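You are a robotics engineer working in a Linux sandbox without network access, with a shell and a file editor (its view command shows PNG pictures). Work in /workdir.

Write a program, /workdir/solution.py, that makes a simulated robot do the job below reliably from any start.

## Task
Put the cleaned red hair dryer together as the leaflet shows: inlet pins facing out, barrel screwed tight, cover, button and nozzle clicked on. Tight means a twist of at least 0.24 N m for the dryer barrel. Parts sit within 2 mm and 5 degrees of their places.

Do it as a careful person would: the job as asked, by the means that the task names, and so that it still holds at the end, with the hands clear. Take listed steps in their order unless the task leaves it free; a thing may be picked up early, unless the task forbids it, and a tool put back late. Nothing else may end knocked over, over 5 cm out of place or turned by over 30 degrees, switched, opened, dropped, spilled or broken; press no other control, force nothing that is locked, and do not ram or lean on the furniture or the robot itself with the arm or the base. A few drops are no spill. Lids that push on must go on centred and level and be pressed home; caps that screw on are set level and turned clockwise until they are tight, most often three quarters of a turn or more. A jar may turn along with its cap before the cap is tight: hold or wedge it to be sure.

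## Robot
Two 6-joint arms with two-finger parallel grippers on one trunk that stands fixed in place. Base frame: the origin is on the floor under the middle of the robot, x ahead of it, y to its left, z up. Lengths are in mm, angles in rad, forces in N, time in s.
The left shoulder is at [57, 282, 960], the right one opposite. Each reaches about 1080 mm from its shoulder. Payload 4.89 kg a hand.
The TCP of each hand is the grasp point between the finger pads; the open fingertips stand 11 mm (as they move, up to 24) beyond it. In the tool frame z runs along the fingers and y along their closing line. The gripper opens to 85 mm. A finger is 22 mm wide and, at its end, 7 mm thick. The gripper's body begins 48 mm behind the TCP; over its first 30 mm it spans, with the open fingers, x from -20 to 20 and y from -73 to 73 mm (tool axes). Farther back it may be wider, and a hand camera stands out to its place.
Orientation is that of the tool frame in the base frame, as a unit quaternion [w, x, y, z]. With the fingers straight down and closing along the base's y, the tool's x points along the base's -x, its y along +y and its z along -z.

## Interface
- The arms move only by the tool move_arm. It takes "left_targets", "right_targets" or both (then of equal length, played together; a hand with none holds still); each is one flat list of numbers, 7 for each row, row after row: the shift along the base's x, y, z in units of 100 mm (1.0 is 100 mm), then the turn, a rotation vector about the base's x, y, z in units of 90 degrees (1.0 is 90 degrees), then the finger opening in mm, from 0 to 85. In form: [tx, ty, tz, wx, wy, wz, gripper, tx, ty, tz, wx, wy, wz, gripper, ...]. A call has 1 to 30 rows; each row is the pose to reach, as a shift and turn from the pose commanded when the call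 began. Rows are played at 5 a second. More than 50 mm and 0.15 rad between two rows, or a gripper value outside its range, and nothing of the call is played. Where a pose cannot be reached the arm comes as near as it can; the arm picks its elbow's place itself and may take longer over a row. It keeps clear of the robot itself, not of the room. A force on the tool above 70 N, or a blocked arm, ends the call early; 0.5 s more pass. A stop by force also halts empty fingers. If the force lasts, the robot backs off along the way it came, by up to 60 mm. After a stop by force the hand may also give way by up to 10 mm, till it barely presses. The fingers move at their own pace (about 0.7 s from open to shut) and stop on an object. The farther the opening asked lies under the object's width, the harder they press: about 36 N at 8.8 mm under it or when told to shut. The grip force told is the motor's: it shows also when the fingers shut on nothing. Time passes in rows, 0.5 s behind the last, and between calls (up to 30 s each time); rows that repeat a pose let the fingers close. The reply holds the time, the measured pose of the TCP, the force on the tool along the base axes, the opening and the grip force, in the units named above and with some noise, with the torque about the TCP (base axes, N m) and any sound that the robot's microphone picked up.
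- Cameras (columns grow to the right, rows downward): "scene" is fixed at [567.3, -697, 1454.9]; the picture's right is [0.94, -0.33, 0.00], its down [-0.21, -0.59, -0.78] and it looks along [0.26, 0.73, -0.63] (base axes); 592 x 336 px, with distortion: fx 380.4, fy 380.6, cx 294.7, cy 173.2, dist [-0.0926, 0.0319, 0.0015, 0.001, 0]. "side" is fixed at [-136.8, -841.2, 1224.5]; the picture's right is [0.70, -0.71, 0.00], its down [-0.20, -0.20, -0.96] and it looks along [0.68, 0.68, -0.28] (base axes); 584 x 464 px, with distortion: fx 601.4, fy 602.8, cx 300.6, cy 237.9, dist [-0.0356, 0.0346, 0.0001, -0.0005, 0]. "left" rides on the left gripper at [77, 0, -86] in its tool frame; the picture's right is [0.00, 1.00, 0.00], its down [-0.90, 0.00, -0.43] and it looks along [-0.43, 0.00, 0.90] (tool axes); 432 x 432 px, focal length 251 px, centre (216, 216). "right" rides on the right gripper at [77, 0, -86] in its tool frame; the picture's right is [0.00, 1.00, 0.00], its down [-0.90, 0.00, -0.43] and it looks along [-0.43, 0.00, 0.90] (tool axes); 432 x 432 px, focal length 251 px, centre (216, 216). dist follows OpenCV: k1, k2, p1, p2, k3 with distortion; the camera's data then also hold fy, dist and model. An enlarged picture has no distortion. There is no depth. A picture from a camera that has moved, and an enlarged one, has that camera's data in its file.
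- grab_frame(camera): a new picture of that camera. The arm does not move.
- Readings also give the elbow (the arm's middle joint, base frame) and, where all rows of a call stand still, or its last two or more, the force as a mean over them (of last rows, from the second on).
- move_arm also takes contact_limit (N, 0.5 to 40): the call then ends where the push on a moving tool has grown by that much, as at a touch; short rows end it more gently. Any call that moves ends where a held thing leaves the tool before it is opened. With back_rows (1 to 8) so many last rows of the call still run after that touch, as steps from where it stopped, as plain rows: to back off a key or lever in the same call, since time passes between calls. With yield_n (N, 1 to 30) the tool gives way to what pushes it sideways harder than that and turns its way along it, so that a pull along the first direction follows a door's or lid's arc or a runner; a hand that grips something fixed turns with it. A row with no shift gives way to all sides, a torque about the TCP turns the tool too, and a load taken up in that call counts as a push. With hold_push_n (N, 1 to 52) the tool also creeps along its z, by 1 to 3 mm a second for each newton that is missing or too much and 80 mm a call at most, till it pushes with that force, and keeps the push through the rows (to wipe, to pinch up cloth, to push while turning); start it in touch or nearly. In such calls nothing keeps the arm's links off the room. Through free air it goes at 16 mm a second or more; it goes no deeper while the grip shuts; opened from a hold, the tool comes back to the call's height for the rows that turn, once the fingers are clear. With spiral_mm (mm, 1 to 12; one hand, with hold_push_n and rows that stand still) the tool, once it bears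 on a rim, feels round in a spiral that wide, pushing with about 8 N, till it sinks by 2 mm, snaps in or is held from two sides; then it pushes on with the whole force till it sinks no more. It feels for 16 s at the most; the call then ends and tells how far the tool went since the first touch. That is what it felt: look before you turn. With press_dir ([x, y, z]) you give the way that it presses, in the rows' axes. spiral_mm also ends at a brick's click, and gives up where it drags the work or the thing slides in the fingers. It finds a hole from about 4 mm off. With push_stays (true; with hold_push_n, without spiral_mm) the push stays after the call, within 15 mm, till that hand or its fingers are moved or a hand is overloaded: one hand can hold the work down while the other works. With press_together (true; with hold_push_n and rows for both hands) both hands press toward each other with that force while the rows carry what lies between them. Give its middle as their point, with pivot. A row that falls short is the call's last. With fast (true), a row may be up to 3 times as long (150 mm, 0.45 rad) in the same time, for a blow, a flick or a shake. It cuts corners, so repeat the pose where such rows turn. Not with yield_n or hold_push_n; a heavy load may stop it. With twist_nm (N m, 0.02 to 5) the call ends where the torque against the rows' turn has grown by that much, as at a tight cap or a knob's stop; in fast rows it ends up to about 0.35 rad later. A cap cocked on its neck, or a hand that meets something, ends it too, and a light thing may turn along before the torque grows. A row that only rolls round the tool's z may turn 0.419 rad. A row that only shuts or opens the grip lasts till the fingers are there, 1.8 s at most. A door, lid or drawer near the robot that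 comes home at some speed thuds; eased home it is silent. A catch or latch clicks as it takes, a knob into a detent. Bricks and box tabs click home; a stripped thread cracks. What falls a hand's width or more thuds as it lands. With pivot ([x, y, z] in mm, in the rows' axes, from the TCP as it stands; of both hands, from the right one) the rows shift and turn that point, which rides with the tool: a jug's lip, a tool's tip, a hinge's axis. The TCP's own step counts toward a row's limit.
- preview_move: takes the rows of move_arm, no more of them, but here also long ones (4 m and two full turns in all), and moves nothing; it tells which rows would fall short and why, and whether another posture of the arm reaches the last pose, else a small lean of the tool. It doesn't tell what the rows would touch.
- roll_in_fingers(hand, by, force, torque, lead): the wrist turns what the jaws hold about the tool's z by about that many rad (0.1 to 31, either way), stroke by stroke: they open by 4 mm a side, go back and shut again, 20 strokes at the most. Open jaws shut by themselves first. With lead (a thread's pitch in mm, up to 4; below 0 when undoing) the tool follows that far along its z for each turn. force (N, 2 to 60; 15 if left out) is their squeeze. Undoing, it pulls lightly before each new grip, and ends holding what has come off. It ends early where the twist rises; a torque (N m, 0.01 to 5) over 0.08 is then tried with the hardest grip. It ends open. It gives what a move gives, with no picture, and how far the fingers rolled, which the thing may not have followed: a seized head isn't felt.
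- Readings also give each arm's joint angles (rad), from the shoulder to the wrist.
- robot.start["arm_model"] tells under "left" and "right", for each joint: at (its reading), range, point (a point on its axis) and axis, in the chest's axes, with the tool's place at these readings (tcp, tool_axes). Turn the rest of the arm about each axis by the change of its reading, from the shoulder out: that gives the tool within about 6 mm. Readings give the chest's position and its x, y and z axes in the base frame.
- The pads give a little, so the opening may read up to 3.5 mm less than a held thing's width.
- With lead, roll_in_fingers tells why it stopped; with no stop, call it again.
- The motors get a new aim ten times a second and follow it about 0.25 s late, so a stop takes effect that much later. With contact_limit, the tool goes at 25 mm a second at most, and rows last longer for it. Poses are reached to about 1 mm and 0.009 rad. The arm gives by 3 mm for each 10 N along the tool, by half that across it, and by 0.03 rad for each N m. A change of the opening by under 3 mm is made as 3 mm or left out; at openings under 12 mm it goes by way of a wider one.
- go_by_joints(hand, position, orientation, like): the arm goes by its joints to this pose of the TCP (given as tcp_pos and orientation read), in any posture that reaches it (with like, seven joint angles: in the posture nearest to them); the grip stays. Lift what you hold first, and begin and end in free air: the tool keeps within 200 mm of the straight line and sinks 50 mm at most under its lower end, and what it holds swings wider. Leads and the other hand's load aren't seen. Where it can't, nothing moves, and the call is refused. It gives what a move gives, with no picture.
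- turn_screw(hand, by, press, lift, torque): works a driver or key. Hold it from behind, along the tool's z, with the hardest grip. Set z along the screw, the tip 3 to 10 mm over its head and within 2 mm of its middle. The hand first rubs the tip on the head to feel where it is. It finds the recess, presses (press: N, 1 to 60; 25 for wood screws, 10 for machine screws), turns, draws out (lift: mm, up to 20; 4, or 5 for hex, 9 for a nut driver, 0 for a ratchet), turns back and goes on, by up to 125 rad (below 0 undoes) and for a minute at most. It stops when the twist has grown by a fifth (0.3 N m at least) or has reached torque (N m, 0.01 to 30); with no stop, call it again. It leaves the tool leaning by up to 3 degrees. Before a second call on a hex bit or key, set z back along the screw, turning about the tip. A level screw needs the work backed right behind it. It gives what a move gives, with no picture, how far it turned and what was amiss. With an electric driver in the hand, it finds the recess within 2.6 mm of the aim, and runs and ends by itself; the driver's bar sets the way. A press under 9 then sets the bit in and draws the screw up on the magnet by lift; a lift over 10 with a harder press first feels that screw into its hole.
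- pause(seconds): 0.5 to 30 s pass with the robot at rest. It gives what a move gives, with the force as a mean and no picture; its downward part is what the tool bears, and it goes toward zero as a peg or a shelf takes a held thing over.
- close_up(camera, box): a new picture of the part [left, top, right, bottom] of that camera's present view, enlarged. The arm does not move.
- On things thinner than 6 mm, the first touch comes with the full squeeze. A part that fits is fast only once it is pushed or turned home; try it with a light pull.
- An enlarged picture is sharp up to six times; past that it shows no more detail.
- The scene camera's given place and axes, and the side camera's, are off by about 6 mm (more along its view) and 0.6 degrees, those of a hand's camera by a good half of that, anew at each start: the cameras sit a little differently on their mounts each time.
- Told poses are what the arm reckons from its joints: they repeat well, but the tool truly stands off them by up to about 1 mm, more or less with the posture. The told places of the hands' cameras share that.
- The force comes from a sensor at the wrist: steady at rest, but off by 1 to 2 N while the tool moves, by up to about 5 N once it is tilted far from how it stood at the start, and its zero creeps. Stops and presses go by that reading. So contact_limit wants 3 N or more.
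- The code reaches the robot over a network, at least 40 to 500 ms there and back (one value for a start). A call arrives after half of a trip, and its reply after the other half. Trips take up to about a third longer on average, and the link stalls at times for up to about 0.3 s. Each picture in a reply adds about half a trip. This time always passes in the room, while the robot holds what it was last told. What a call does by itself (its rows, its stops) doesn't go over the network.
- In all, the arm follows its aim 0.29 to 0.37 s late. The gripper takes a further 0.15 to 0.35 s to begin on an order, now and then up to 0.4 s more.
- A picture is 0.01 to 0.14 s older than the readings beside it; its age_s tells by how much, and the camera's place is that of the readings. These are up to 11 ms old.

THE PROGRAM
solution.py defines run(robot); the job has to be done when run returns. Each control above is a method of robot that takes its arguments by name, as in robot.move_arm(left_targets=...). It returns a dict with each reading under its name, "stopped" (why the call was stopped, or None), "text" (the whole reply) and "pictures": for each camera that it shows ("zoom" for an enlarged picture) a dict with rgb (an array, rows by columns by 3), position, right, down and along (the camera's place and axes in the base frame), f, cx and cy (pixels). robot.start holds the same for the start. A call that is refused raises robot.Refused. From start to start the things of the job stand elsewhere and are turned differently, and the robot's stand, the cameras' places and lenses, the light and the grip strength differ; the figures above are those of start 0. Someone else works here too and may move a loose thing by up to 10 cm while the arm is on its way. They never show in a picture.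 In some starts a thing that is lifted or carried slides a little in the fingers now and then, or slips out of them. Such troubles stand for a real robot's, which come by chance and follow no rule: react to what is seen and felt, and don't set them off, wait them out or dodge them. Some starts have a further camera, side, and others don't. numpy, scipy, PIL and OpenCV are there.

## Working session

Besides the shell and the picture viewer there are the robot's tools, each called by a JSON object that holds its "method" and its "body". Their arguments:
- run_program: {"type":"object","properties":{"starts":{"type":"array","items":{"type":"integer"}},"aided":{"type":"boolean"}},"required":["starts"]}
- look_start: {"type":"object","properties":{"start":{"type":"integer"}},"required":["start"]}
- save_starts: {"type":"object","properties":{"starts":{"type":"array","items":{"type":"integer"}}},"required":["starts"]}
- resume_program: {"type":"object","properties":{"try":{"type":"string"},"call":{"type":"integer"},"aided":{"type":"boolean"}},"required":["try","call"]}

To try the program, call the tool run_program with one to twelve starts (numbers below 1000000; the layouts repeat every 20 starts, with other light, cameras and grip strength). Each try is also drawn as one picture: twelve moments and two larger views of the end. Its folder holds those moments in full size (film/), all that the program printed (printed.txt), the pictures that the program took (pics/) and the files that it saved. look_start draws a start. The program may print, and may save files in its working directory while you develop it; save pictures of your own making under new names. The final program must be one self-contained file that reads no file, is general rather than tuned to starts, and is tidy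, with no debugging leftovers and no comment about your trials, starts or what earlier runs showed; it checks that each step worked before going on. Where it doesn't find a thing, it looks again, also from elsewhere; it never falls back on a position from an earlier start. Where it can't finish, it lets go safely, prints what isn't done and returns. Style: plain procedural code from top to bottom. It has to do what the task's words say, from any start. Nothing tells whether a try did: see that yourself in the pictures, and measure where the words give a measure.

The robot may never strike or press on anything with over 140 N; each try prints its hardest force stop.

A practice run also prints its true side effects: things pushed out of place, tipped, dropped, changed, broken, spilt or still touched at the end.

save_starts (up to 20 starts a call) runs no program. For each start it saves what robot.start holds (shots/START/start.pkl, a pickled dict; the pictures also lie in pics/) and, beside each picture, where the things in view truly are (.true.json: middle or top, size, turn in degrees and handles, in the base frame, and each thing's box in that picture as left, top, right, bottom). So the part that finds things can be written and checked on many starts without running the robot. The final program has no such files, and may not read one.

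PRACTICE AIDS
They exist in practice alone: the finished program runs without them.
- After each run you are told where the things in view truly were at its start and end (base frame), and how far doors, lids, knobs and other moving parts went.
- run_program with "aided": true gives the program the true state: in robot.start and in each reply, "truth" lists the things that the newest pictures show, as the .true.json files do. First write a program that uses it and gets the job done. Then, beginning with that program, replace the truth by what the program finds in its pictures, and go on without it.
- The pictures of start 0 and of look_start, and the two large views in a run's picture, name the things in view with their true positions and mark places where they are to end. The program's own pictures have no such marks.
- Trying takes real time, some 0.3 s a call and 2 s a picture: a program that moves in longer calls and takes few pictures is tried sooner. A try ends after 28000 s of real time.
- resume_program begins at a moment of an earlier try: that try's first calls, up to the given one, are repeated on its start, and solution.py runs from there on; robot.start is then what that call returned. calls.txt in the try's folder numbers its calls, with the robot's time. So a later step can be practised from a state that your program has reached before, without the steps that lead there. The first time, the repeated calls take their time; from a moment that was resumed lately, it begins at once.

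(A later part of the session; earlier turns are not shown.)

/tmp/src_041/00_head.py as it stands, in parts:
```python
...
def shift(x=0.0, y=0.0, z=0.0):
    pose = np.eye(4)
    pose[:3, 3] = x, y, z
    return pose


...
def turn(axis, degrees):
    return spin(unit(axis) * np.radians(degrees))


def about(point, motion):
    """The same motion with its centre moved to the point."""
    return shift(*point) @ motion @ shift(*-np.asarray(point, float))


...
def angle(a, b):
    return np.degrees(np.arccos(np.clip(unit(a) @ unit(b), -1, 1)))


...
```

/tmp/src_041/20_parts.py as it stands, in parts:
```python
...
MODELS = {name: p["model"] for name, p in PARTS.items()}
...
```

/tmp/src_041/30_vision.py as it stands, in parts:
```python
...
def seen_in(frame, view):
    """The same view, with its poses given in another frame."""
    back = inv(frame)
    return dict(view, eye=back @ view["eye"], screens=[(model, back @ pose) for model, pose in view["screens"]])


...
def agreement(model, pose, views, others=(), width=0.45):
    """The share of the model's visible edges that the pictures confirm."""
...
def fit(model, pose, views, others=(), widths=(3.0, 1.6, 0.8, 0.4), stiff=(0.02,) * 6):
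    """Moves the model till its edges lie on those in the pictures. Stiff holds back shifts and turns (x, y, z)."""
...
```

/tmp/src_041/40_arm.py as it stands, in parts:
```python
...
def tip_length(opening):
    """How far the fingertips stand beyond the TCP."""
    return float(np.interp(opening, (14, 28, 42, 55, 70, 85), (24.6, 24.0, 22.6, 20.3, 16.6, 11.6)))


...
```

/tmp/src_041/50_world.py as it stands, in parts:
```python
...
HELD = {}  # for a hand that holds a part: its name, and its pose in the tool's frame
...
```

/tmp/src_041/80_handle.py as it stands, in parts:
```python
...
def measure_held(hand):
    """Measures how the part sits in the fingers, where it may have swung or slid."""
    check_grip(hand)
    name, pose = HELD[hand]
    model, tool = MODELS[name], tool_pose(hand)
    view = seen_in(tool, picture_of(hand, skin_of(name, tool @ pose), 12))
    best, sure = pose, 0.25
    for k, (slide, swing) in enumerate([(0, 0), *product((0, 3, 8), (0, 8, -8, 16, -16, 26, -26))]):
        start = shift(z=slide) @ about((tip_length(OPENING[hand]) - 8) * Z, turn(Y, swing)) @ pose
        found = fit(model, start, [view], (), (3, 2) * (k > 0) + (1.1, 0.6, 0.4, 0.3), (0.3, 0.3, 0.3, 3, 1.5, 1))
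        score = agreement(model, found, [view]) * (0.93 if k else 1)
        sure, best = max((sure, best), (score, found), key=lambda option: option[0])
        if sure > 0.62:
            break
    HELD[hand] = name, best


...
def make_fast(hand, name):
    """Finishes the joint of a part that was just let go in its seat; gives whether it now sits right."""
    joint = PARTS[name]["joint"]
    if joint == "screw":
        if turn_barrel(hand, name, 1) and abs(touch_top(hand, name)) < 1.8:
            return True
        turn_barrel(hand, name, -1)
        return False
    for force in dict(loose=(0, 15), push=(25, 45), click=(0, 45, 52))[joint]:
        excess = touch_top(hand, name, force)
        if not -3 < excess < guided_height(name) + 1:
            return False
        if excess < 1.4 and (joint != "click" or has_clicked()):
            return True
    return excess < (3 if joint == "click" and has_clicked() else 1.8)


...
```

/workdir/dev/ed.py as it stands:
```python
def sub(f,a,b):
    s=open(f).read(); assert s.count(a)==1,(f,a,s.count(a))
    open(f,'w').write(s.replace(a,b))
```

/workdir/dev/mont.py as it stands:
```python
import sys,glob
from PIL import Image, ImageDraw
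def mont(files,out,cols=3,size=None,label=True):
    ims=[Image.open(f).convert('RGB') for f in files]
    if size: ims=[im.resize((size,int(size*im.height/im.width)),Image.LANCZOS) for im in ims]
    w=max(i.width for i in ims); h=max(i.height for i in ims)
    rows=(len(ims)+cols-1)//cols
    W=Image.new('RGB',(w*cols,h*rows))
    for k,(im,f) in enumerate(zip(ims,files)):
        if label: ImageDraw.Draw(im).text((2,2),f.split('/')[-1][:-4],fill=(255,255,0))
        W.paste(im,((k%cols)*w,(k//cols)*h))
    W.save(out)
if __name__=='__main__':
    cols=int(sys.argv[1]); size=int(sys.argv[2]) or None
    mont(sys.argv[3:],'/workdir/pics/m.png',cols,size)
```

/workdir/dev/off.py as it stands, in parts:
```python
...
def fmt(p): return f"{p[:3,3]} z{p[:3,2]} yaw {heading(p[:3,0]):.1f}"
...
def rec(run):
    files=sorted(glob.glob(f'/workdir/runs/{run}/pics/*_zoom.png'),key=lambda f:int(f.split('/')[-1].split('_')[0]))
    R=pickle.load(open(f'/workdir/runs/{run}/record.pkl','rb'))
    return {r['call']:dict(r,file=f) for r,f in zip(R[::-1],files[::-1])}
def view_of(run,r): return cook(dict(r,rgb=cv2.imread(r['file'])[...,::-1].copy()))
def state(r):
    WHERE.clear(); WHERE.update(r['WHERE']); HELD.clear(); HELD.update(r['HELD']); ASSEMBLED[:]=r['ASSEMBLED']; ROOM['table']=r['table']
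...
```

```bash
cd /workdir && python3 dev/mont.py 3 420 runs/041_start338/o468_* runs/041_start338/o473_* runs/041_start338/o475_*; cat > /tmp/t1.py <<'E'
exec(open('/workdir/dev/off.py').read())
run='041_start338'; R=rec(run)
for c in (468,470,473,475):
    r=R[c]; state(r); v=view_of(run,r); hand=r['hand']; name,pose=HELD[hand]; model=MODELS[name]
    view=seen_in(r['tool'],v)
    print(c,fmt(pose),'as is',round(agreement(model,pose,[view]),2))
    for k,(slide,swing) in enumerate([(0,0),*product((0,3,8),(0,8,-8,16,-16,26,-26))]):
        start = shift(z=slide) @ about((tip_length(57) - 8) * Z, turn(Y, swing)) @ pose
        found = fit(model, start, [view], (), (3, 2) * (k > 0) + (1.1, 0.6, 0.4, 0.3), (0.3, 0.3, 0.3, 3, 1.5, 1))
        print('  ',slide,swing,fmt(found),round(agreement(model,found,[view]),2))
    if c==470: pass
E
python3 /tmp/t1.py | head -50
```

```text
468 [10.21  0.   60.7 ] z[-0.18 -0.   -0.98] yaw 90.0 as is 0.46
   0 0 [10.16  0.27 61.13] z[-0.19 -0.01 -0.98] yaw 89.5 0.47
   0 0 [10.16  0.27 61.13] z[-0.19 -0.01 -0.98] yaw 89.4 0.47
   0 8 [10.16  0.27 61.12] z[-0.19 -0.01 -0.98] yaw 89.4 0.47
   0 -8 [10.16  0.27 61.13] z[-0.19 -0.01 -0.98] yaw 89.5 0.47
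   0 16 [22.17 -1.29 59.65] z[-0.7  -0.   -0.72] yaw 92.9 0.54
   0 -16 [10.17  0.25 61.16] z[-0.19 -0.01 -0.98] yaw 89.6 0.47
   0 26 [28.91  0.09 53.09] z[-0.7  -0.   -0.72] yaw 90.7 0.5
   0 -26 [-3.02  0.94 50.75] z[ 0.21 -0.01 -0.98] yaw 89.0 0.28
   3 0 [10.16  0.27 61.12] z[-0.19 -0.01 -0.98] yaw 89.4 0.47
   3 8 [10.16  0.27 61.12] z[-0.19 -0.01 -0.98] yaw 89.4 0.47
   3 -8 [10.16  0.27 61.1 ] z[-0.18 -0.01 -0.98] yaw 89.4 0.47
   3 16 [10.16  0.26 61.13] z[-0.19 -0.01 -0.98] yaw 89.5 0.47
   3 -16 [ 1.1  -1.1  58.41] z[ 0.03  0.03 -1.  ] yaw 91.6 0.31
   3 26 [30.85 -0.69 51.2 ] z[-0.7  -0.   -0.72] yaw 90.9 0.5
   3 -26 [-6.85  0.21 61.91] z[ 0.23  0.01 -0.97] yaw 90.3 0.16
   8 0 [ 6.96  0.27 70.36] z[-0.13 -0.01 -0.99] yaw 89.4 0.26
   8 8 [10.16  0.27 61.11] z[-0.18 -0.01 -0.98] yaw 89.4 0.47
   8 -8 [ 6.97  0.22 70.38] z[-0.13 -0.   -0.99] yaw 89.7 0.26
   8 16 [10.16  0.27 61.12] z[-0.19 -0.01 -0.98] yaw 89.4 0.47
   8 -16 [-1.65 -3.08 66.59] z[ 0.1   0.09 -0.99] yaw 94.5 0.18
   8 26 [31.07 -1.24 62.19] z[-0.74  0.   -0.68] yaw 90.9 0.27
   8 -26 [-6.94  0.14 62.07] z[ 0.23  0.01 -0.97] yaw 90.2 0.16
470 [22.17 -1.29 59.65] z[-0.7  -0.   -0.72] yaw 92.9 as is 0.43
   0 0 [21.46 -1.44 62.13] z[-0.7  -0.   -0.71] yaw 93.1 0.51
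   0 0 [21.35 -0.73 62.24] z[-0.7  -0.   -0.71] yaw 92.4 0.51
   0 8 [21.43 -0.73 62.16] z[-0.7  -0.   -0.71] yaw 91.9 0.51
   0 -8 [20.89 -0.15 62.7 ] z[-0.7   0.   -0.71] yaw 92.9 0.51
   0 16 [24.71 -1.35 59.38] z[-0.77 -0.   -0.64] yaw 91.1 0.28
   0 -16 [21.09 -0.1  62.51] z[-0.7   0.   -0.71] yaw 94.5 0.5
   0 26 [34.46 -2.63 56.33] z[-0.93  0.07 -0.37] yaw 84.2 0.21
   0 -26 [20.14 -2.58 63.44] z[-0.7  -0.   -0.71] yaw 90.6 0.51
   3 0 [20.88 -0.52 62.71] z[-0.7  -0.   -0.71] yaw 91.0 0.51
   3 8 [21.32 -0.68 62.27] z[-0.7  -0.   -0.71] yaw 91.9 0.51
   3 -8 [20.69  0.31 62.91] z[-0.7   0.   -0.71] yaw 92.4 0.5
   3 16 [27.78 -0.74 65.9 ] z[-0.87 -0.04 -0.5 ] yaw 94.5 0.23
   3 -16 [21.05 -0.28 62.55] z[-0.7   0.   -0.71] yaw 92.8 0.51
   3 26 [33.11 -1.54 57.75] z[-0.92 -0.02 -0.4 ] yaw 92.6 0.25
   3 -26 [21.38 -2.37 62.21] z[-0.7  -0.   -0.71] yaw 89.4 0.51
   8 0 [18.24 -0.79 76.11] z[-0.74  0.   -0.68] yaw 92.6 0.4
   8 8 [21.65 -2.04 73.85] z[-0.78 -0.04 -0.62] yaw 95.1 0.22
   8 -8 [21.42 -0.73 62.17] z[-0.7  -0.   -0.71] yaw 91.9 0.51
   8 16 [27.24 -1.23 66.2 ] z[-0.86 -0.01 -0.51] yaw 92.5 0.27
   8 -16 [20.86 -0.26 62.73] z[-0.7   0.   -0.71] yaw 93.3 0.5
   8 26 [30.76 -1.2  61.24] z[-0.9  -0.02 -0.44] yaw 92.6 0.26
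   8 -26 [21.1  -0.52 62.49] z[-0.7  -0.   -0.71] yaw 87.3 0.51
473 [21.46 -1.44 62.13] z[-0.7  -0.   -0.71] yaw 93.1 as is 0.53
   0 0 [21.51 -2.49 62.09] z[-0.7  -0.   -0.71] yaw 93.3 0.54
   0 0 [21.47 -0.   62.13] z[-0.7  -0.   -0.71] yaw 91.7 0.53
   0 8 [21.6  -0.53 62.  ] z[-0.7  -0.   -0.71] yaw 94.0 0.54
```

View /workdir/pics/m.png

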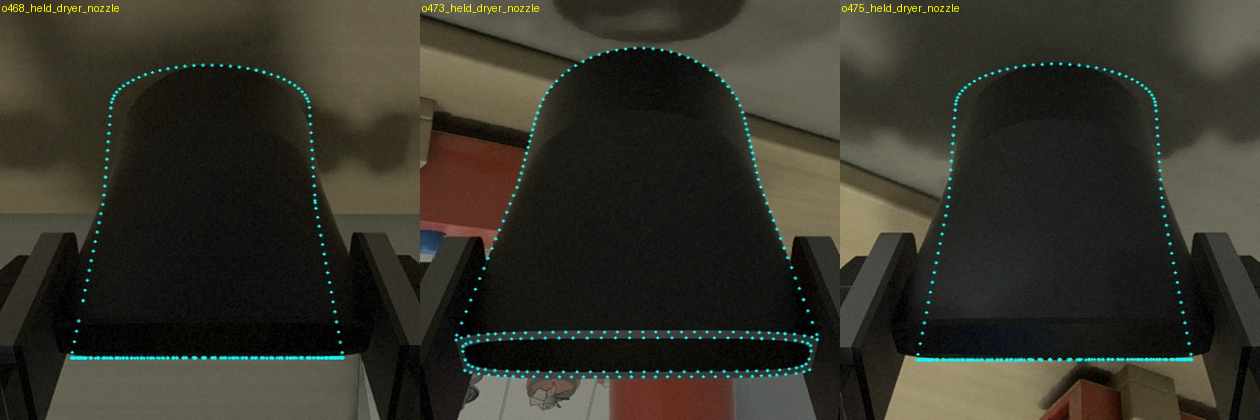

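```bash
cd /workdir && cat > /tmp/t2.py <<'E'
exec(open('/workdir/dev/off.py').read())
import re
def meas(name,pose,view,opening,new):
    model=MODELS[name]; best,sure=pose,0.25
    for k, (slide, swing) in enumerate([(0, 0), *product((0, 3, 8), (0, 8, -8, 16, -16, 26, -26))]):
        start = shift(z=slide) @ about((tip_length(opening) - 8) * Z, turn(Y, swing)) @ pose
        found = fit(model, start, [view], (), (3, 2) * (k > 0) + (1.1, 0.6, 0.4, 0.3), (0.3, 0.3, 0.3, 3, 1.5, 1))
        f = (0.94 - angle(found[:3,2],pose[:3,2])/220) if new else 0.93
        score = agreement(model, found, [view]) * (f if k else 1)
        sure, best = max((sure, best), (score, found), key=lambda option: option[0])
        if sure > 0.62: break
    return best,sure
for f in sorted(glob.glob('/workdir/runs/0[34]*/log.txt')):
    run=f.split('/')[-2]
    if not os.path.exists(f'/workdir/runs/{run}/record.pkl'): continue
    R=None
    for l in open(f):
        m=re.match(r'\s*(\d+)\s+\d+\s+held .* moved \[.*\] ([\d.]+) sure ([\d.]+)',l)
        if m and float(m[2])>6:
            try:
                R=R or rec(run); r=R[int(m[1])]
            except Exception as e: continue
            state(r); 
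            if r['hand'] not in HELD: continue
            name,pose=HELD[r['hand']]; view=seen_in(r['tool'],view_of(run,r)); op=r['width']-8.5
            a,sa=meas(name,pose,view,op,0); b,sb=meas(name,pose,view,op,1)
            print(run,m[1],name,m[2],m[3],'| old',round(angle(a[:3,2],pose[:3,2]),1),round(sa,2),'new',round(angle(b[:3,2],pose[:3,2]),1),round(sb,2),'DIFF'*int(angle(a[:3,2],b[:3,2])>2),flush=True)
E
timeout 560 python3 /tmp/t2.py
```

```text
031_start307 210 cool button 6.4 0.48 | old 6.4 0.45 new 6.4 0.44 
033_start308 124 heat switch 8.8 0.43 | old 8.8 0.4 new 0.7 0.39 DIFF
035_start313 441 dryer barrel 8.1 0.59 | old 7.9 0.58 new 7.9 0.56 
035_start317 124 heat switch 10.1 0.45 | old 10.1 0.42 new 10.1 0.4 
035_start318 292 fan wheel 8.3 0.48 | old 8.3 0.48 new 8.3 0.48 
035_start327 169 cool button 8.9 0.48 | old 8.9 0.44 new 8.9 0.43 
038_start337 528 dryer barrel 6.2 0.6 | old 6.2 0.56 new 6.2 0.55 
038_start337 532 dryer barrel 6.1 0.66 | old 6.1 0.62 new 6.1 0.6 
039_start331 96 cord inlet 26.8 0.51 | old 26.8 0.48 new 26.8 0.42 
039_start336 420 dryer barrel 8.2 0.57 | old 8.2 0.53 new 8.2 0.51 
039_start336 424 dryer barrel 10.8 0.59 | old 10.8 0.55 new 10.8 0.53 
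039_start336 428 dryer barrel 8.8 0.64 | old 8.8 0.59 new 8.8 0.57 
039_start336 432 dryer barrel 12.7 0.6 | old 10.3 0.58 new 10.3 0.56 
041_start338 468 dryer nozzle 34.1 0.54 | old 34.1 0.5 new 0.6 0.47 DIFF
041_start338 473 dryer nozzle 34.3 0.68 | old 34.3 0.63 new 0.0 0.54 DIFF
041_start338 475 dryer nozzle 33.7 0.53 | old 33.7 0.49 new 0.2 0.49 DIFF
041_start344 280 cool button 21.7 0.54 | old 21.7 0.51 new 1.8 0.5 DIFF
```

```bash
cd /workdir && grep -A8 -B3 '^124 .*held' runs/033_start308/log.txt | cut -c1-170; echo; grep -A14 -B4 '^280 .*held' runs/041_start344/log.txt | cut -c1-170; python3 dev/mont.py 3 420 runs/041_start344/o280_* runs/041_start344/o27[6-9]_held* runs/041_start344/o28[1-4]_held* runs/033_start308/o124_* 2>&1 | tail -1
```

```text
120   248  held [ 1.1 -0.1 41.6] z[ 0.01  0.   -1.  ] y0.0 moved [ 1.  -0.1 -1.3] 0.3 sure 0.6 w 27.9
121   248  measure_base sees [791.3 174.2 751.9] z[0. 0. 1.] y-90.3 0.47
123   254  feel 4.0 short 4.6 [80.35  0.04 13.62] F [-0.1  0.   0.8]
124   254  held [-5.  -0.1 42.3] z[ 0.16  0.   -0.99] y-0.3 moved [-6.1  0.   0.7] 8.8 sure 0.43 w 27.9
129   264   feel 4.0 short 5.4  F [-0.1  0.1  0.1]
130   266  touch 0 excess 0.38
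130   266 == handle cover
135   280  pose handle cover [ 841.8 -261.9  747.8] z[ 0.02 -0.12  0.99] y-68.5 0.55
135   280  take handle cover right w 36 open 50 tool [ 835.  -246.4  775.6] z[-0.02  0.12 -0.99] y111.5 rest None cost 1.6
138   296   take sees [ 841.8 -262.   747.9] z[ 0.01 -0.12  0.99] y-68.5 0.63
140   300   feel 4.0 short -0.0  F [-0.3 -0.1  0.1]
145   313  held [-20.7  -0.1  26. ] z[ 0.01 -0.   -1.  ] y-179.9 moved [-0.7 -0.1  0.4] 0.3 sure 0.48 w 35.9

272   612   take sees [ 780.2 -328.9  746.5] z[-0.82  0.58 -0.  ] y-124.2 0.62
274   616   feel 4.0 short 0.1  F [ 0.4 -3.1 -0.1]
276   620  stand down
277   620   held [-3.4 -0.  32.3] z[ 0.77  0.   -0.64] y0.0 moved [-0.9 -0.   0.9] 0.3 sure 0.53 w 12.4
280   626   held [-1.8  0.  37. ] z[ 0.48 -0.   -0.88] y-0.2 moved [1.6 0.  4.7] 21.7 sure 0.54 w 12.4
281   630   feel 4.0 short -0.0 [ 192.61 -104.38  -13.28] F [-0.4 -0.4  0. ]
283   634 == cool button
288   644  pose cool button [691.3 -66.1 739.4] z[ 0. -0.  1.] y5.5 0.71
288   644  sign [ 0. -0.  1.] 0.007
288   644  take cool button left w 14 open 28 tool [691.3 -66.1 767. ] z[-0.  0. -1.] y155.5 rest None cost 0.1
292   659   take sees [691.4 -65.8 739.1] z[-0. -0.  1.] y6.0 0.62
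294   664   feel 4.0 short -0.0  F [-0.4  0.6  0.2]
298   671  held [-0.1 -0.  27.6] z[ 0.01  0.   -1.  ] y149.9 moved [ 0.1 -0.  -0.1] 0.7 sure 0.46 w 13.7
299   671  measure_base sees handle cover [790.6  22.7 781.8] z[-0. -0.  1.] y-90.2 True 0.62
301   676  feel 4.0 short 4.3 [56.88  0.28 43.15] F [-1.6  0.   1.2]
302   679     ! move_arm  heard snap
302   679  feel 40 short 10.5 [57.07  1.25 39.35] F [-5.7  3.  19.6]
307   688   feel 4.0 short 4.8  F [-1.3  0.   0.9]
308   689  touch 0 excess -0.25
FileNotFoundError: [Errno 2] No such file or directory: 'runs/041_start344/o28[1-4]_held*'
```

View /workdir/pics/m.png

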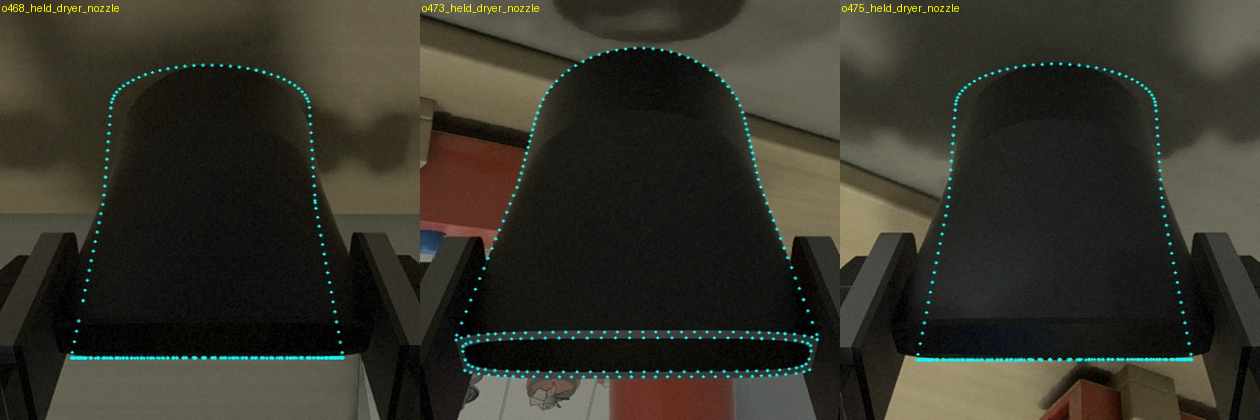

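```bash
cd /workdir && python3 dev/mont.py 3 420 runs/041_start344/o277_* runs/041_start344/o280_* runs/033_start308/o124_* 2>&1 | tail -1
```

```text
(no output)
```

View /workdir/pics/m.png

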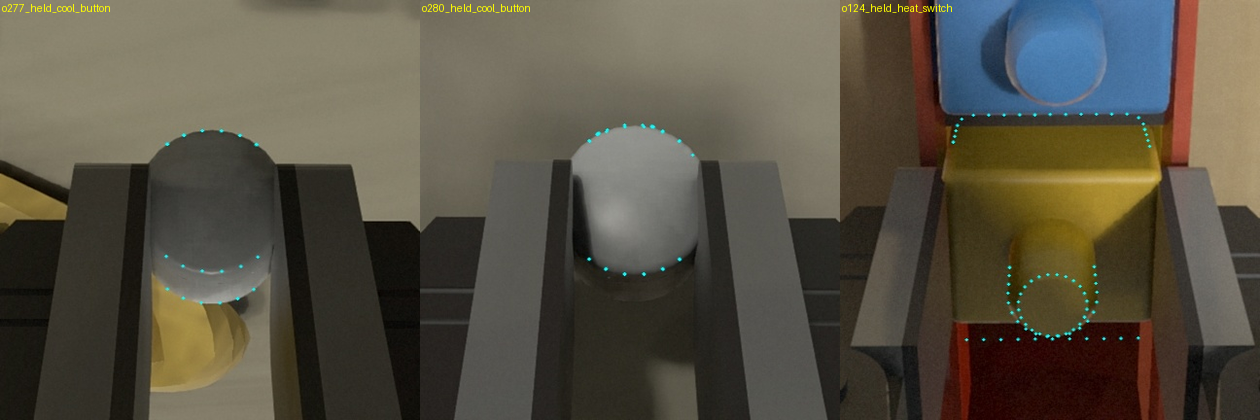

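```bash
cd /workdir && grep -H -B4 'touch [1-9]' runs/0[34]*/log.txt | grep -E 'touch|!' | cut -c1-190 | tail -70
```

```text
runs/035_start327/log.txt-202   390  touch 0 excess 1.49
runs/035_start327/log.txt-206   397     ! move_arm  heard snap
runs/035_start327/log.txt:209   401  touch 45 excess 0.19
runs/035_start327/log.txt:237   457  touch 25 excess 0.07
runs/038_start320/log.txt:209   423  touch 25 excess 0.37
runs/038_start320/log.txt-486  1053  touch 0 excess 4.18
runs/038_start320/log.txt-490  1060     ! move_arm  heard snap
runs/038_start320/log.txt:494  1066  touch 45 excess -0.02
runs/038_start321/log.txt:297   619  touch 25 excess 0.35
runs/038_start321/log.txt-572  1257  touch 0 excess 4.55
runs/038_start321/log.txt-576  1264     ! move_arm  heard snap
runs/038_start321/log.txt:580  1270  touch 45 excess -0.05
runs/038_start322/log.txt:207   443  touch 25 excess 0.26
runs/038_start323/log.txt:211   422  touch 25 excess 0.36
runs/038_start328/log.txt:266   473  touch 25 excess -0.15
runs/038_start329/log.txt:248   506  touch 25 excess 0.48
runs/038_start330/log.txt:305   578  touch 25 excess 0.22
runs/038_start330/log.txt-639  1320  touch 0 excess 3.92
runs/038_start330/log.txt-643  1328     ! move_arm  heard snap
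runs/038_start330/log.txt:647  1334  touch 45 excess 0.02
runs/038_start337/log.txt-198   396  touch 0 excess 0.82
runs/038_start337/log.txt-202   404     ! move_arm  heard snap
runs/038_start337/log.txt:205   407  touch 45 excess -0.18
runs/038_start337/log.txt:233   464  touch 25 excess 0.4
runs/039_start331/log.txt-103   229  touch 0 excess 1.61
runs/039_start331/log.txt:110   241  touch 15 excess 1.61
runs/039_start331/log.txt-192   444  touch 0 excess 1.48
runs/039_start331/log.txt:199   456  touch 45 excess 1.38
runs/039_start331/log.txt-226   508  touch 0 excess 2.58
runs/039_start331/log.txt-230   516     ! move_arm  heard snap
runs/039_start331/log.txt:233   520  touch 45 excess 1.38
runs/039_start331/log.txt:263   586  touch 25 excess 0.5
runs/039_start332/log.txt-174   338  touch 0 excess 0.6
runs/039_start332/log.txt-178   346     ! move_arm  heard snap
runs/039_start332/log.txt:181   349  touch 45 excess -0.7
runs/039_start332/log.txt-206   392  touch 0 excess 0.5
runs/039_start332/log.txt-210   398     ! move_arm  heard snap
runs/039_start332/log.txt:213   402  touch 45 excess -0.8
runs/039_start332/log.txt:241   458  touch 25 excess 0.35
runs/039_start333/log.txt:221   423  touch 25 excess -0.44
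runs/039_start334/log.txt:214   456  touch 25 excess 0.04
runs/039_start335/log.txt-317   591  touch 0 excess 0.82
runs/039_start335/log.txt-321   598     ! move_arm  heard snap
runs/039_start335/log.txt:324   601  touch 45 excess -0.48
runs/039_start335/log.txt:354   657  touch 25 excess 0.18
runs/039_start336/log.txt:223   505  touch 25 excess 0.23
runs/039_start339/log.txt:274   563  touch 25 excess 0.26
runs/041_start338/log.txt:227   438  touch 25 excess 0.07
runs/041_start340/log.txt:214   425  touch 25 excess 0.19
runs/041_start340/log.txt-595  1214  touch 0 excess 4.81
runs/041_start340/log.txt-599  1221     ! move_arm  heard snap
runs/041_start340/log.txt:603  1226  touch 45 excess 0.41
runs/041_start341/log.txt:235   472  touch 25 excess 0.01
runs/041_start342/log.txt-176   322  touch 0 excess 1.3
runs/041_start342/log.txt-180   329     ! move_arm  heard snap
runs/041_start342/log.txt:183   332  touch 45 excess -0.1
runs/041_start342/log.txt:214   396  touch 25 excess 0.23
runs/041_start343/log.txt:213   446  touch 25 excess 0.33
runs/041_start344/log.txt-206   472  touch 0 excess 1.15
runs/041_start344/log.txt-210   481     ! move_arm  heard snap
runs/041_start344/log.txt:213   485  touch 45 excess -0.25
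runs/041_start344/log.txt:336   748  touch 25 excess 0.05
runs/041_start345/log.txt-222   473  touch 0 excess 0.72
runs/041_start345/log.txt-226   480     ! move_arm  heard snap
runs/041_start345/log.txt:229   483  touch 45 excess -0.68
runs/041_start345/log.txt:257   542  touch 25 excess 0.34
runs/041_start346/log.txt:248   502  touch 25 excess 0.46
runs/041_start346/log.txt-580  1224  touch 0 excess 4.15
runs/041_start346/log.txt-584  1230     ! move_arm stopped in row 5 (left hand): the force on the tool passed its limit at 70 N (the readings are from after the  heard snap
runs/041_start346/log.txt:588  1235  touch 45 excess 0.35
```

```bash
cd /workdir && python3 - <<'E'
exec(open('dev/ed.py').read())
sub('src/80_handle.py','score = agreement(model, found, [view]) * (0.93 if k else 1)','score = agreement(model, found, [view]) * (0.94 - angle(found[:3, 2], pose[:3, 2]) / 220 if k else 1)')
sub('src/80_handle.py','click=(0, 45, 52)','click=(0, 30, 45, 52)')
E
cp -r src /tmp/src_042; dev/mk.sh src/*.py dev/log.py; grep -n '220 if k\|click=(0' solution.py
```

```text
1761:        score = agreement(model, found, [view]) * (0.94 - angle(found[:3, 2], pose[:3, 2]) / 220 if k else 1)
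1940:    for force in dict(loose=(0, 15), push=(25, 45), click=(0, 30, 45, 52))[joint]:
```

{"method": "run_program", "body": {"starts": [347,348,349,350,351,352,353,354]}}

```text
start 347: the program ran to its end; ended at 1783 s after 890 calls; force stops 0; side effects: none; picture: runs/042_start347/film.png
truly, at the start (base frame, mm): lint filter middle [696.0, 181.0, 747.0], turned -76.0 degrees; hair guard middle [801.0, 315.0, 757.0], turned 28.0 degrees; fan wheel middle [897.0, 424.0, 750.0], turned 100.0 degrees; dryer motor middle [929.0, 251.0, 770.0], turned 17.0 degrees; heater coil middle [945.0, 140.0, 785.0], turned -173.0 degrees; heat sleeve middle [913.0, 72.0, 787.0], turned -90.0 degrees; front grille middle [899.0, -103.0, 762.0], turned -36.0 degrees; heat switch middle [705.0, -199.0, 758.0], turned 64.0 degrees; fan switch middle [908.0, -348.0, 758.0], turned -52.0 degrees; cord inlet middle [667.0, -260.0, 753.0], turned 174.0 degrees; dryer barrel middle [907.0, -4.0, 784.0], turned 177.0 degrees; dryer nozzle middle [980.0, -318.0, 779.0], turned 81.0 degrees; handle cover middle [825.0, -220.0, 761.0], turned -90.0 degrees; cool button middle [797.0, -370.0, 747.0], turned -15.0 degrees; dryer housing middle [790.0, 11.0, 781.0], turned -90.0 degrees; dryer board middle [845.0, 25.0, 759.0], turned -90.0 degrees
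truly, at the end (base frame, mm): lint filter middle [791.0, 74.0, 763.0], turned -79.0 degrees; hair guard middle [791.0, 75.0, 776.0], turned 17.0 degrees; fan wheel middle [790.0, 74.0, 792.0], turned 54.0 degrees; dryer motor middle [790.0, 74.0, 822.0], turned 19.0 degrees; heater coil middle [790.0, 74.0, 845.0], turned -134.0 degrees; heat sleeve middle [790.0, 74.0, 847.0], turned -60.0 degrees; front grille middle [790.0, 75.0, 906.0], turned -36.0 degrees; heat switch middle [791.0, -6.0, 782.0], turned 90.0 degrees; fan switch middle [791.0, -37.0, 782.0], turned 90.0 degrees; cord inlet middle [791.0, -72.0, 777.0], turned -90.0 degrees; dryer barrel middle [790.0, 74.0, 851.0], turned -105.0 degrees; dryer nozzle middle [790.0, 74.0, 923.0], turned 90.0 degrees; handle cover middle [791.0, -28.0, 792.0], turned -90.0 degrees; cool button middle [790.0, 17.0, 800.0], turned 25.0 degrees
the right arm was stopped: stopped in row 4 (right hand): the held thing left the tool; the commanded pose is
the right arm was stopped: stopped in row 21 (right hand): the held thing left the tool; the commanded pose is
the fingers did not close on the cool button
the left arm was stopped: stopped in row 3 (left hand): the held thing left the tool; the commanded pose is no
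the fingers did not close on the cool button
the fingers did not close on the cool button
the left arm was stopped: stopped in row 2 (left hand): the held thing left the tool; the commanded pose is no
The hair dryer is put together.

start 348: the program ran to its end; ended at 1095 s after 545 calls; force stops 0; side effects: none; picture: runs/042_start348/film.png
truly, at the start (base frame, mm): lint filter middle [700.0, 162.0, 747.0], turned 11.0 degrees; hair guard middle [772.0, 456.0, 757.0], turned 153.0 degrees; fan wheel middle [899.0, 457.0, 762.0], turned 80.0 degrees; dryer motor middle [945.0, 300.0, 770.0], turned -168.0 degrees; heater coil middle [864.0, 237.0, 785.0], turned -161.0 degrees; heat sleeve middle [885.0, 161.0, 787.0], turned 160.0 degrees; front grille middle [929.0, -37.0, 762.0], turned 106.0 degrees; heat switch middle [914.0, -271.0, 758.0], turned -23.0 degrees; fan switch middle [857.0, -102.0, 770.0], turned 32.0 degrees; cord inlet middle [833.0, -165.0, 765.0], turned 136.0 degrees; dryer barrel middle [913.0, 80.0, 803.0], turned -90.0 degrees; dryer nozzle middle [689.0, -139.0, 773.0], turned -95.0 degrees; handle cover middle [842.0, -262.0, 757.0], turned -68.0 degrees; cool button middle [926.0, -132.0, 758.0], turned -156.0 degrees; dryer housing middle [790.0, 111.0, 781.0], turned -90.0 degrees; dryer board middle [845.0, 125.0, 759.0], turned -90.0 degrees
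truly, at the end (base frame, mm): lint filter middle [791.0, 175.0, 763.0], turned -102.0 degrees; hair guard middle [791.0, 175.0, 776.0], turned 131.0 degrees; fan wheel middle [791.0, 175.0, 792.0], turned 69.0 degrees; dryer motor middle [790.0, 176.0, 822.0], turned 176.0 degrees; heater coil middle [790.0, 176.0, 845.0], turned -150.0 degrees; heat sleeve middle [790.0, 176.0, 847.0], turned -177.0 degrees; front grille middle [790.0, 175.0, 906.0], turned 125.0 degrees; heat switch middle [791.0, 95.0, 782.0], turned 90.0 degrees; fan switch middle [791.0, 64.0, 782.0], turned 90.0 degrees; cord inlet middle [791.0, 29.0, 777.0], turned -90.0 degrees; dryer barrel middle [791.0, 175.0, 851.0], turned 116.0 degrees; dryer nozzle middle [791.0, 175.0, 923.0], turned -90.0 degrees; handle cover middle [790.0, 73.0, 792.0], turned -90.0 degrees; cool button middle [790.0, 118.0, 800.0], turned -120.0 degrees
the left arm was stopped: stopped in row 9 (left hand): the held thing left the tool; the commanded pose is no
The hair dryer is put together.

start 349: the program ran to its end; ended at 1392 s after 543 calls; force stops 0; side effects: none; picture: runs/042_start349/film.png
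truly, at the start (base frame, mm): lint filter middle [790.0, 195.0, 759.0], turned -90.0 degrees; hair guard middle [798.0, 364.0, 757.0], turned 94.0 degrees; fan wheel middle [961.0, 405.0, 750.0], turned -119.0 degrees; dryer motor middle [905.0, 230.0, 770.0], turned -90.0 degrees; heater coil middle [953.0, 101.0, 785.0], turned -1.0 degrees; heat sleeve middle [880.0, 65.0, 787.0], turned 153.0 degrees; front grille middle [905.0, -112.0, 762.0], turned -90.0 degrees; heat switch middle [1007.0, -250.0, 758.0], turned 65.0 degrees; fan switch middle [951.0, -244.0, 770.0], turned -76.0 degrees; cord inlet middle [774.0, -310.0, 765.0], turned -55.0 degrees; dryer barrel middle [913.0, -20.0, 803.0], turned -90.0 degrees; dryer nozzle middle [864.0, -372.0, 773.0], turned 2.0 degrees; handle cover middle [664.0, -185.0, 749.0], turned 157.0 degrees; cool button middle [720.0, -273.0, 746.0], turned 33.0 degrees; yellow t-shirt middle [853.0, -535.0, 775.0], its own corners (two of the hem, then the upper outer ends) [[773.0, -529.0, 742.0], [852.0, -510.0, 741.0], [870.0, -634.0, 741.0], [793.0, -462.0, 743.0]], the middle of its top edge [946.0, -587.0, 742.0], 18% lying open; dryer housing middle [790.0, 11.0, 781.0], turned -90.0 degrees
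truly, at the end (base frame, mm): lint filter middle [790.0, 75.0, 763.0], turned -89.0 degrees; hair guard middle [790.0, 75.0, 776.0], turned 80.0 degrees; fan wheel middle [790.0, 75.0, 792.0], turned -144.0 degrees; dryer motor middle [790.0, 75.0, 822.0], turned -90.0 degrees; heater coil middle [790.0, 75.0, 845.0], turned 0.0 degrees; heat sleeve middle [790.0, 75.0, 847.0], turned 168.0 degrees; front grille middle [790.0, 75.0, 906.0], turned -90.0 degrees; heat switch middle [790.0, -5.0, 782.0], turned 90.0 degrees; fan switch middle [790.0, -37.0, 782.0], turned 90.0 degrees; cord inlet middle [791.0, -72.0, 777.0], turned -90.0 degrees; dryer barrel middle [790.0, 75.0, 851.0], turned 115.0 degrees; dryer nozzle middle [790.0, 75.0, 923.0], turned -90.0 degrees; handle cover middle [790.0, -27.0, 792.0], turned -90.0 degrees; cool button middle [790.0, 18.0, 800.0], turned 71.0 degrees
The hair dryer is put together.

start 350: the program ran to its end; ended at 1336 s after 681 calls; force stops 0; side effects: none; picture: runs/042_start350/film.png
truly, at the start (base frame, mm): lint filter middle [805.0, 267.0, 759.0], turned -132.0 degrees; hair guard middle [781.0, 422.0, 757.0], turned -90.0 degrees; fan wheel middle [971.0, 490.0, 757.0], turned -50.0 degrees; dryer motor middle [905.0, 330.0, 770.0], turned -90.0 degrees; heater coil middle [947.0, 211.0, 785.0], turned 149.0 degrees; heat sleeve middle [689.0, 128.0, 775.0], turned -55.0 degrees; front grille middle [905.0, -12.0, 762.0], turned -90.0 degrees; heat switch middle [823.0, -94.0, 770.0], turned 11.0 degrees; fan switch middle [841.0, -45.0, 770.0], turned -159.0 degrees; cord inlet middle [891.0, -136.0, 765.0], turned -145.0 degrees; dryer barrel middle [892.0, 87.0,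 784.0], turned -164.0 degrees; dryer nozzle middle [824.0, -278.0, 773.0], turned -131.0 degrees; handle cover middle [912.0, -271.0, 757.0], turned -80.0 degrees; cool button middle [935.0, -130.0, 758.0], turned 14.0 degrees
truly, at the end (base frame, mm): lint filter middle [790.0, 174.0, 763.0], turned -126.0 degrees; hair guard middle [790.0, 174.0, 776.0], turned -102.0 degrees; fan wheel middle [790.0, 174.0, 792.0], turned -86.0 degrees; dryer motor middle [790.0, 175.0, 822.0], turned -93.0 degrees; heater coil middle [790.0, 174.0, 845.0], turned 149.0 degrees; heat sleeve middle [790.0, 175.0, 847.0], turned -55.0 degrees; front grille middle [790.0, 174.0, 906.0], turned -82.0 degrees; heat switch middle [790.0, 95.0, 782.0], turned 90.0 degrees; fan switch middle [790.0, 63.0, 782.0], turned -90.0 degrees; cord inlet middle [790.0, 28.0, 777.0], turned -90.0 degrees; dryer barrel middle [790.0, 174.0, 851.0], turned -65.0 degrees; dryer nozzle middle [790.0, 174.0, 923.0], turned 90.0 degrees; handle cover middle [790.0, 72.0, 792.0], turned -91.0 degrees; cool button middle [790.0, 117.0, 800.0], turned 25.0 degrees
the right arm was stopped: stopped in row 12 (right hand): the held thing left the tool; the commanded pose is
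the lint filter is no longer under the fingers
the right arm was stopped: stopped in row 13 (right hand): the held thing left the tool; the commanded pose is
The hair dryer is put together.

start 351: the program ran to its end; ended at 1139 s after 529 calls; force stops 0; side effects: none; picture: runs/042_start351/film.png
truly, at the start (base frame, mm): lint filter middle [792.0, 270.0, 759.0], turned 136.0 degrees; hair guard middle [811.0, 413.0, 757.0], turned 157.0 degrees; fan wheel middle [979.0, 492.0, 756.0], turned -9.0 degrees; dryer motor middle [905.0, 330.0, 770.0], turned -90.0 degrees; heater coil middle [923.0, 254.0, 785.0], turned 38.0 degrees; heat sleeve middle [920.0, 183.0, 787.0], turned -59.0 degrees; front grille middle [905.0, -12.0, 762.0], turned -90.0 degrees; heat switch middle [667.0, -79.0, 758.0], turned -139.0 degrees; fan switch middle [684.0, -136.0, 758.0], turned 114.0 degrees; cord inlet middle [788.0, -249.0, 754.0], turned -38.0 degrees; dryer barrel middle [687.0, 224.0, 777.0], turned 21.0 degrees; dryer nozzle middle [984.0, -148.0, 779.0], turned -98.0 degrees; handle cover middle [778.0, -100.0, 761.0], turned 174.0 degrees; cool button middle [877.0, -163.0, 758.0], turned 87.0 degrees; dryer housing middle [790.0, 111.0, 781.0], turned -90.0 degrees; dryer board middle [845.0, 125.0, 759.0], turned -90.0 degrees
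truly, at the end (base frame, mm): lint filter middle [790.0, 174.0, 763.0], turned 166.0 degrees; hair guard middle [790.0, 174.0, 776.0], turned 138.0 degrees; fan wheel middle [790.0, 174.0, 792.0], turned -20.0 degrees; dryer motor middle [790.0, 175.0, 822.0], turned -75.0 degrees; heater coil middle [790.0, 174.0, 845.0], turned -15.0 degrees; heat sleeve middle [790.0, 175.0, 847.0], turned -53.0 degrees; front grille middle [790.0, 174.0, 906.0], turned -73.0 degrees; heat switch middle [791.0, 95.0, 782.0], turned 90.0 degrees; fan switch middle [791.0, 62.0, 782.0], turned 90.0 degrees; cord inlet middle [791.0, 28.0, 777.0], turned -90.0 degrees; dryer barrel middle [790.0, 174.0, 851.0], turned -1.0 degrees; dryer nozzle middle [790.0, 174.0, 923.0], turned -89.0 degrees; handle cover middle [790.0, 72.0, 792.0], turned -90.0 degrees; cool button middle [790.0, 117.0, 800.0], turned 71.0 degrees
The hair dryer is put together.

start 352: the program ran to its end; ended at 1239 s after 557 calls; force stops 0; side effects: none; picture: runs/042_start352/film.png
truly, at the start (base frame, mm): lint filter middle [742.0, 296.0, 759.0], turned -24.0 degrees; hair guard middle [767.0, 400.0, 757.0], turned -178.0 degrees; fan wheel middle [875.0, 436.0, 762.0], turned -156.0 degrees; dryer motor middle [932.0, 296.0, 770.0], turned -20.0 degrees; heater coil middle [830.0, 311.0, 785.0], turned -144.0 degrees; heat sleeve middle [685.0, 95.0, 775.0], turned -158.0 degrees; front grille middle [906.0, -33.0, 762.0], turned -163.0 degrees; heat switch middle [670.0, -121.0, 758.0], turned -149.0 degrees; fan switch middle [976.0, -252.0, 758.0], turned -82.0 degrees; cord inlet middle [694.0, -239.0, 753.0], turned 82.0 degrees; dryer barrel middle [882.0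, 65.0, 784.0], turned -121.0 degrees; dryer nozzle middle [1002.0, -185.0, 773.0], turned -163.0 degrees; handle cover middle [810.0, -269.0, 757.0], turned -82.0 degrees; cool button middle [864.0, -192.0, 758.0], turned 156.0 degrees
truly, at the end (base frame, mm): lint filter middle [791.0, 174.0, 763.0], turned -22.0 degrees; hair guard middle [791.0, 174.0, 776.0], turned 164.0 degrees; fan wheel middle [790.0, 174.0, 792.0], turned -167.0 degrees; dryer motor middle [790.0, 174.0, 822.0], turned -18.0 degrees; heater coil middle [789.0, 175.0, 845.0], turned -151.0 degrees; heat sleeve middle [790.0, 175.0, 847.0], turned -153.0 degrees; front grille middle [790.0, 175.0, 906.0], turned -147.0 degrees; heat switch middle [791.0, 94.0, 782.0], turned 90.0 degrees; fan switch middle [791.0, 63.0, 782.0], turned 90.0 degrees; cord inlet middle [791.0, 28.0, 777.0], turned -90.0 degrees; dryer barrel middle [790.0, 174.0, 851.0], turned 156.0 degrees; dryer nozzle middle [790.0, 175.0, 923.0], turned 90.0 degrees; handle cover middle [790.0, 72.0, 792.0], turned -90.0 degrees; cool button middle [790.0, 117.0, 800.0], turned 161.0 degrees
the left arm was stopped: stopped in row 5 (left hand): the held thing left the tool; the commanded pose is no
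the front grille is no longer under the fingers
The hair dryer is put together.

start 353: the program ran to its end; ended at 1119 s after 540 calls; force stops 0; side effects: none; picture: runs/042_start353/film.png
truly, at the start (base frame, mm): lint filter middle [723.0, 181.0, 757.0], turned 24.0 degrees; hair guard middle [779.0, 276.0, 757.0], turned 161.0 degrees; fan wheel middle [940.0, 355.0, 762.0], turned 159.0 degrees; dryer motor middle [905.0, 220.0, 770.0], turned 4.0 degrees; heater coil middle [869.0, 139.0, 785.0], turned -56.0 degrees; heat sleeve middle [913.0, 72.0, 787.0], turned -90.0 degrees; front grille middle [905.0, -112.0, 762.0], turned -90.0 degrees; heat switch middle [813.0, -189.0, 770.0], turned -97.0 degrees; fan switch middle [988.0, -249.0, 758.0], turned 152.0 degrees; cord inlet middle [906.0, -322.0, 765.0], turned 180.0 degrees; dryer barrel middle [913.0, -20.0, 803.0], turned -90.0 degrees; dryer nozzle middle [988.0, -332.0, 773.0], turned -129.0 degrees; handle cover middle [778.0, -373.0, 755.0], turned 137.0 degrees; cool button middle [766.0, -243.0, 758.0], turned 5.0 degrees; yellow t-shirt middle [853.0, -535.0, 775.0], its own corners (two of the hem, then the upper outer ends) [[773.0, -529.0, 742.0], [852.0, -510.0, 741.0], [870.0, -634.0, 741.0], [793.0, -462.0, 743.0]], the middle of its top edge [946.0, -587.0, 742.0], 18% lying open; dryer housing middle [790.0, 11.0, 781.0], turned -90.0 degrees
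truly, at the end (base frame, mm): lint filter middle [790.0, 75.0, 763.0], turned 27.0 degrees; hair guard middle [790.0, 75.0, 776.0], turned 156.0 degrees; fan wheel middle [790.0, 75.0, 792.0], turned 149.0 degrees; dryer motor middle [790.0, 75.0, 822.0], turned 0.0 degrees; heater coil middle [790.0, 75.0, 845.0], turned -60.0 degrees; heat sleeve middle [790.0, 75.0, 847.0], turned -59.0 degrees; front grille middle [790.0, 75.0, 906.0], turned -91.0 degrees; heat switch middle [791.0, -5.0, 782.0], turned -90.0 degrees; fan switch middle [791.0, -37.0, 782.0], turned 90.0 degrees; cord inlet middle [791.0, -72.0, 777.0], turned -90.0 degrees; dryer barrel middle [790.0, 75.0, 851.0], turned 118.0 degrees; dryer nozzle middle [790.0, 75.0, 923.0], turned 90.0 degrees; handle cover middle [790.0, -27.0, 792.0], turned -90.0 degrees; cool button middle [790.0, 18.0, 800.0], turned 4.0 degrees
the fan switch is no longer under the fingers
The hair dryer is put together.

start 354: the program ran to its end; ended at 1155 s after 530 calls; force stops 0; side effects: none; picture: runs/042_start354/film.png
truly, at the start (base frame, mm): lint filter middle [740.0, 308.0, 759.0], turned 35.0 degrees; hair guard middle [784.0, 528.0, 745.0], turned -23.0 degrees; fan wheel middle [934.0, 509.0, 750.0], turned 36.0 degrees; dryer motor middle [928.0, 383.0, 770.0], turned 31.0 degrees; heater coil middle [894.0, 280.0, 785.0], turned 113.0 degrees; heat sleeve middle [927.0, 162.0, 787.0], turned -17.0 degrees; front grille middle [905.0, -12.0, 762.0], turned -90.0 degrees; heat switch middle [872.0, -257.0, 758.0], turned 154.0 degrees; fan switch middle [685.0, -91.0, 758.0], turned 75.0 degrees; cord inlet middle [761.0, -249.0, 753.0], turned 43.0 degrees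; dryer barrel middle [688.0, 91.0, 777.0], turned 45.0 degrees; dryer nozzle middle [977.0, -219.0, 779.0], turned 103.0 degrees; handle cover middle [792.0, -43.0, 761.0], turned -162.0 degrees; cool button middle [828.0, -194.0, 758.0], turned -178.0 degrees; dryer housing middle [790.0, 111.0, 781.0], turned -90.0 degrees; dryer board middle [845.0, 125.0, 759.0], turned -90.0 degrees
truly, at the end (base frame, mm): lint filter middle [790.0, 174.0, 763.0], turned 36.0 degrees; hair guard middle [790.0, 175.0, 776.0], turned -31.0 degrees; fan wheel middle [790.0, 175.0, 792.0], turned 17.0 degrees; dryer motor middle [790.0, 175.0, 822.0], turned 21.0 degrees; heater coil middle [791.0, 175.0, 845.0], turned 105.0 degrees; heat sleeve middle [790.0, 175.0, 847.0], turned -9.0 degrees; front grille middle [789.0, 174.0, 906.0], turned -72.0 degrees; heat switch middle [791.0, 94.0, 782.0], turned -90.0 degrees; fan switch middle [791.0, 63.0, 782.0], turned 90.0 degrees; cord inlet middle [791.0, 28.0, 777.0], turned -90.0 degrees; dryer barrel middle [790.0, 175.0, 851.0], turned -30.0 degrees; dryer nozzle middle [790.0, 175.0, 923.0], turned 90.0 degrees; handle cover middle [790.0, 73.0, 792.0], turned -89.0 degrees; cool button middle [790.0, 118.0, 800.0], turned 179.0 degrees
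the fingers did not close on the front grille
The hair dryer is put together.
```

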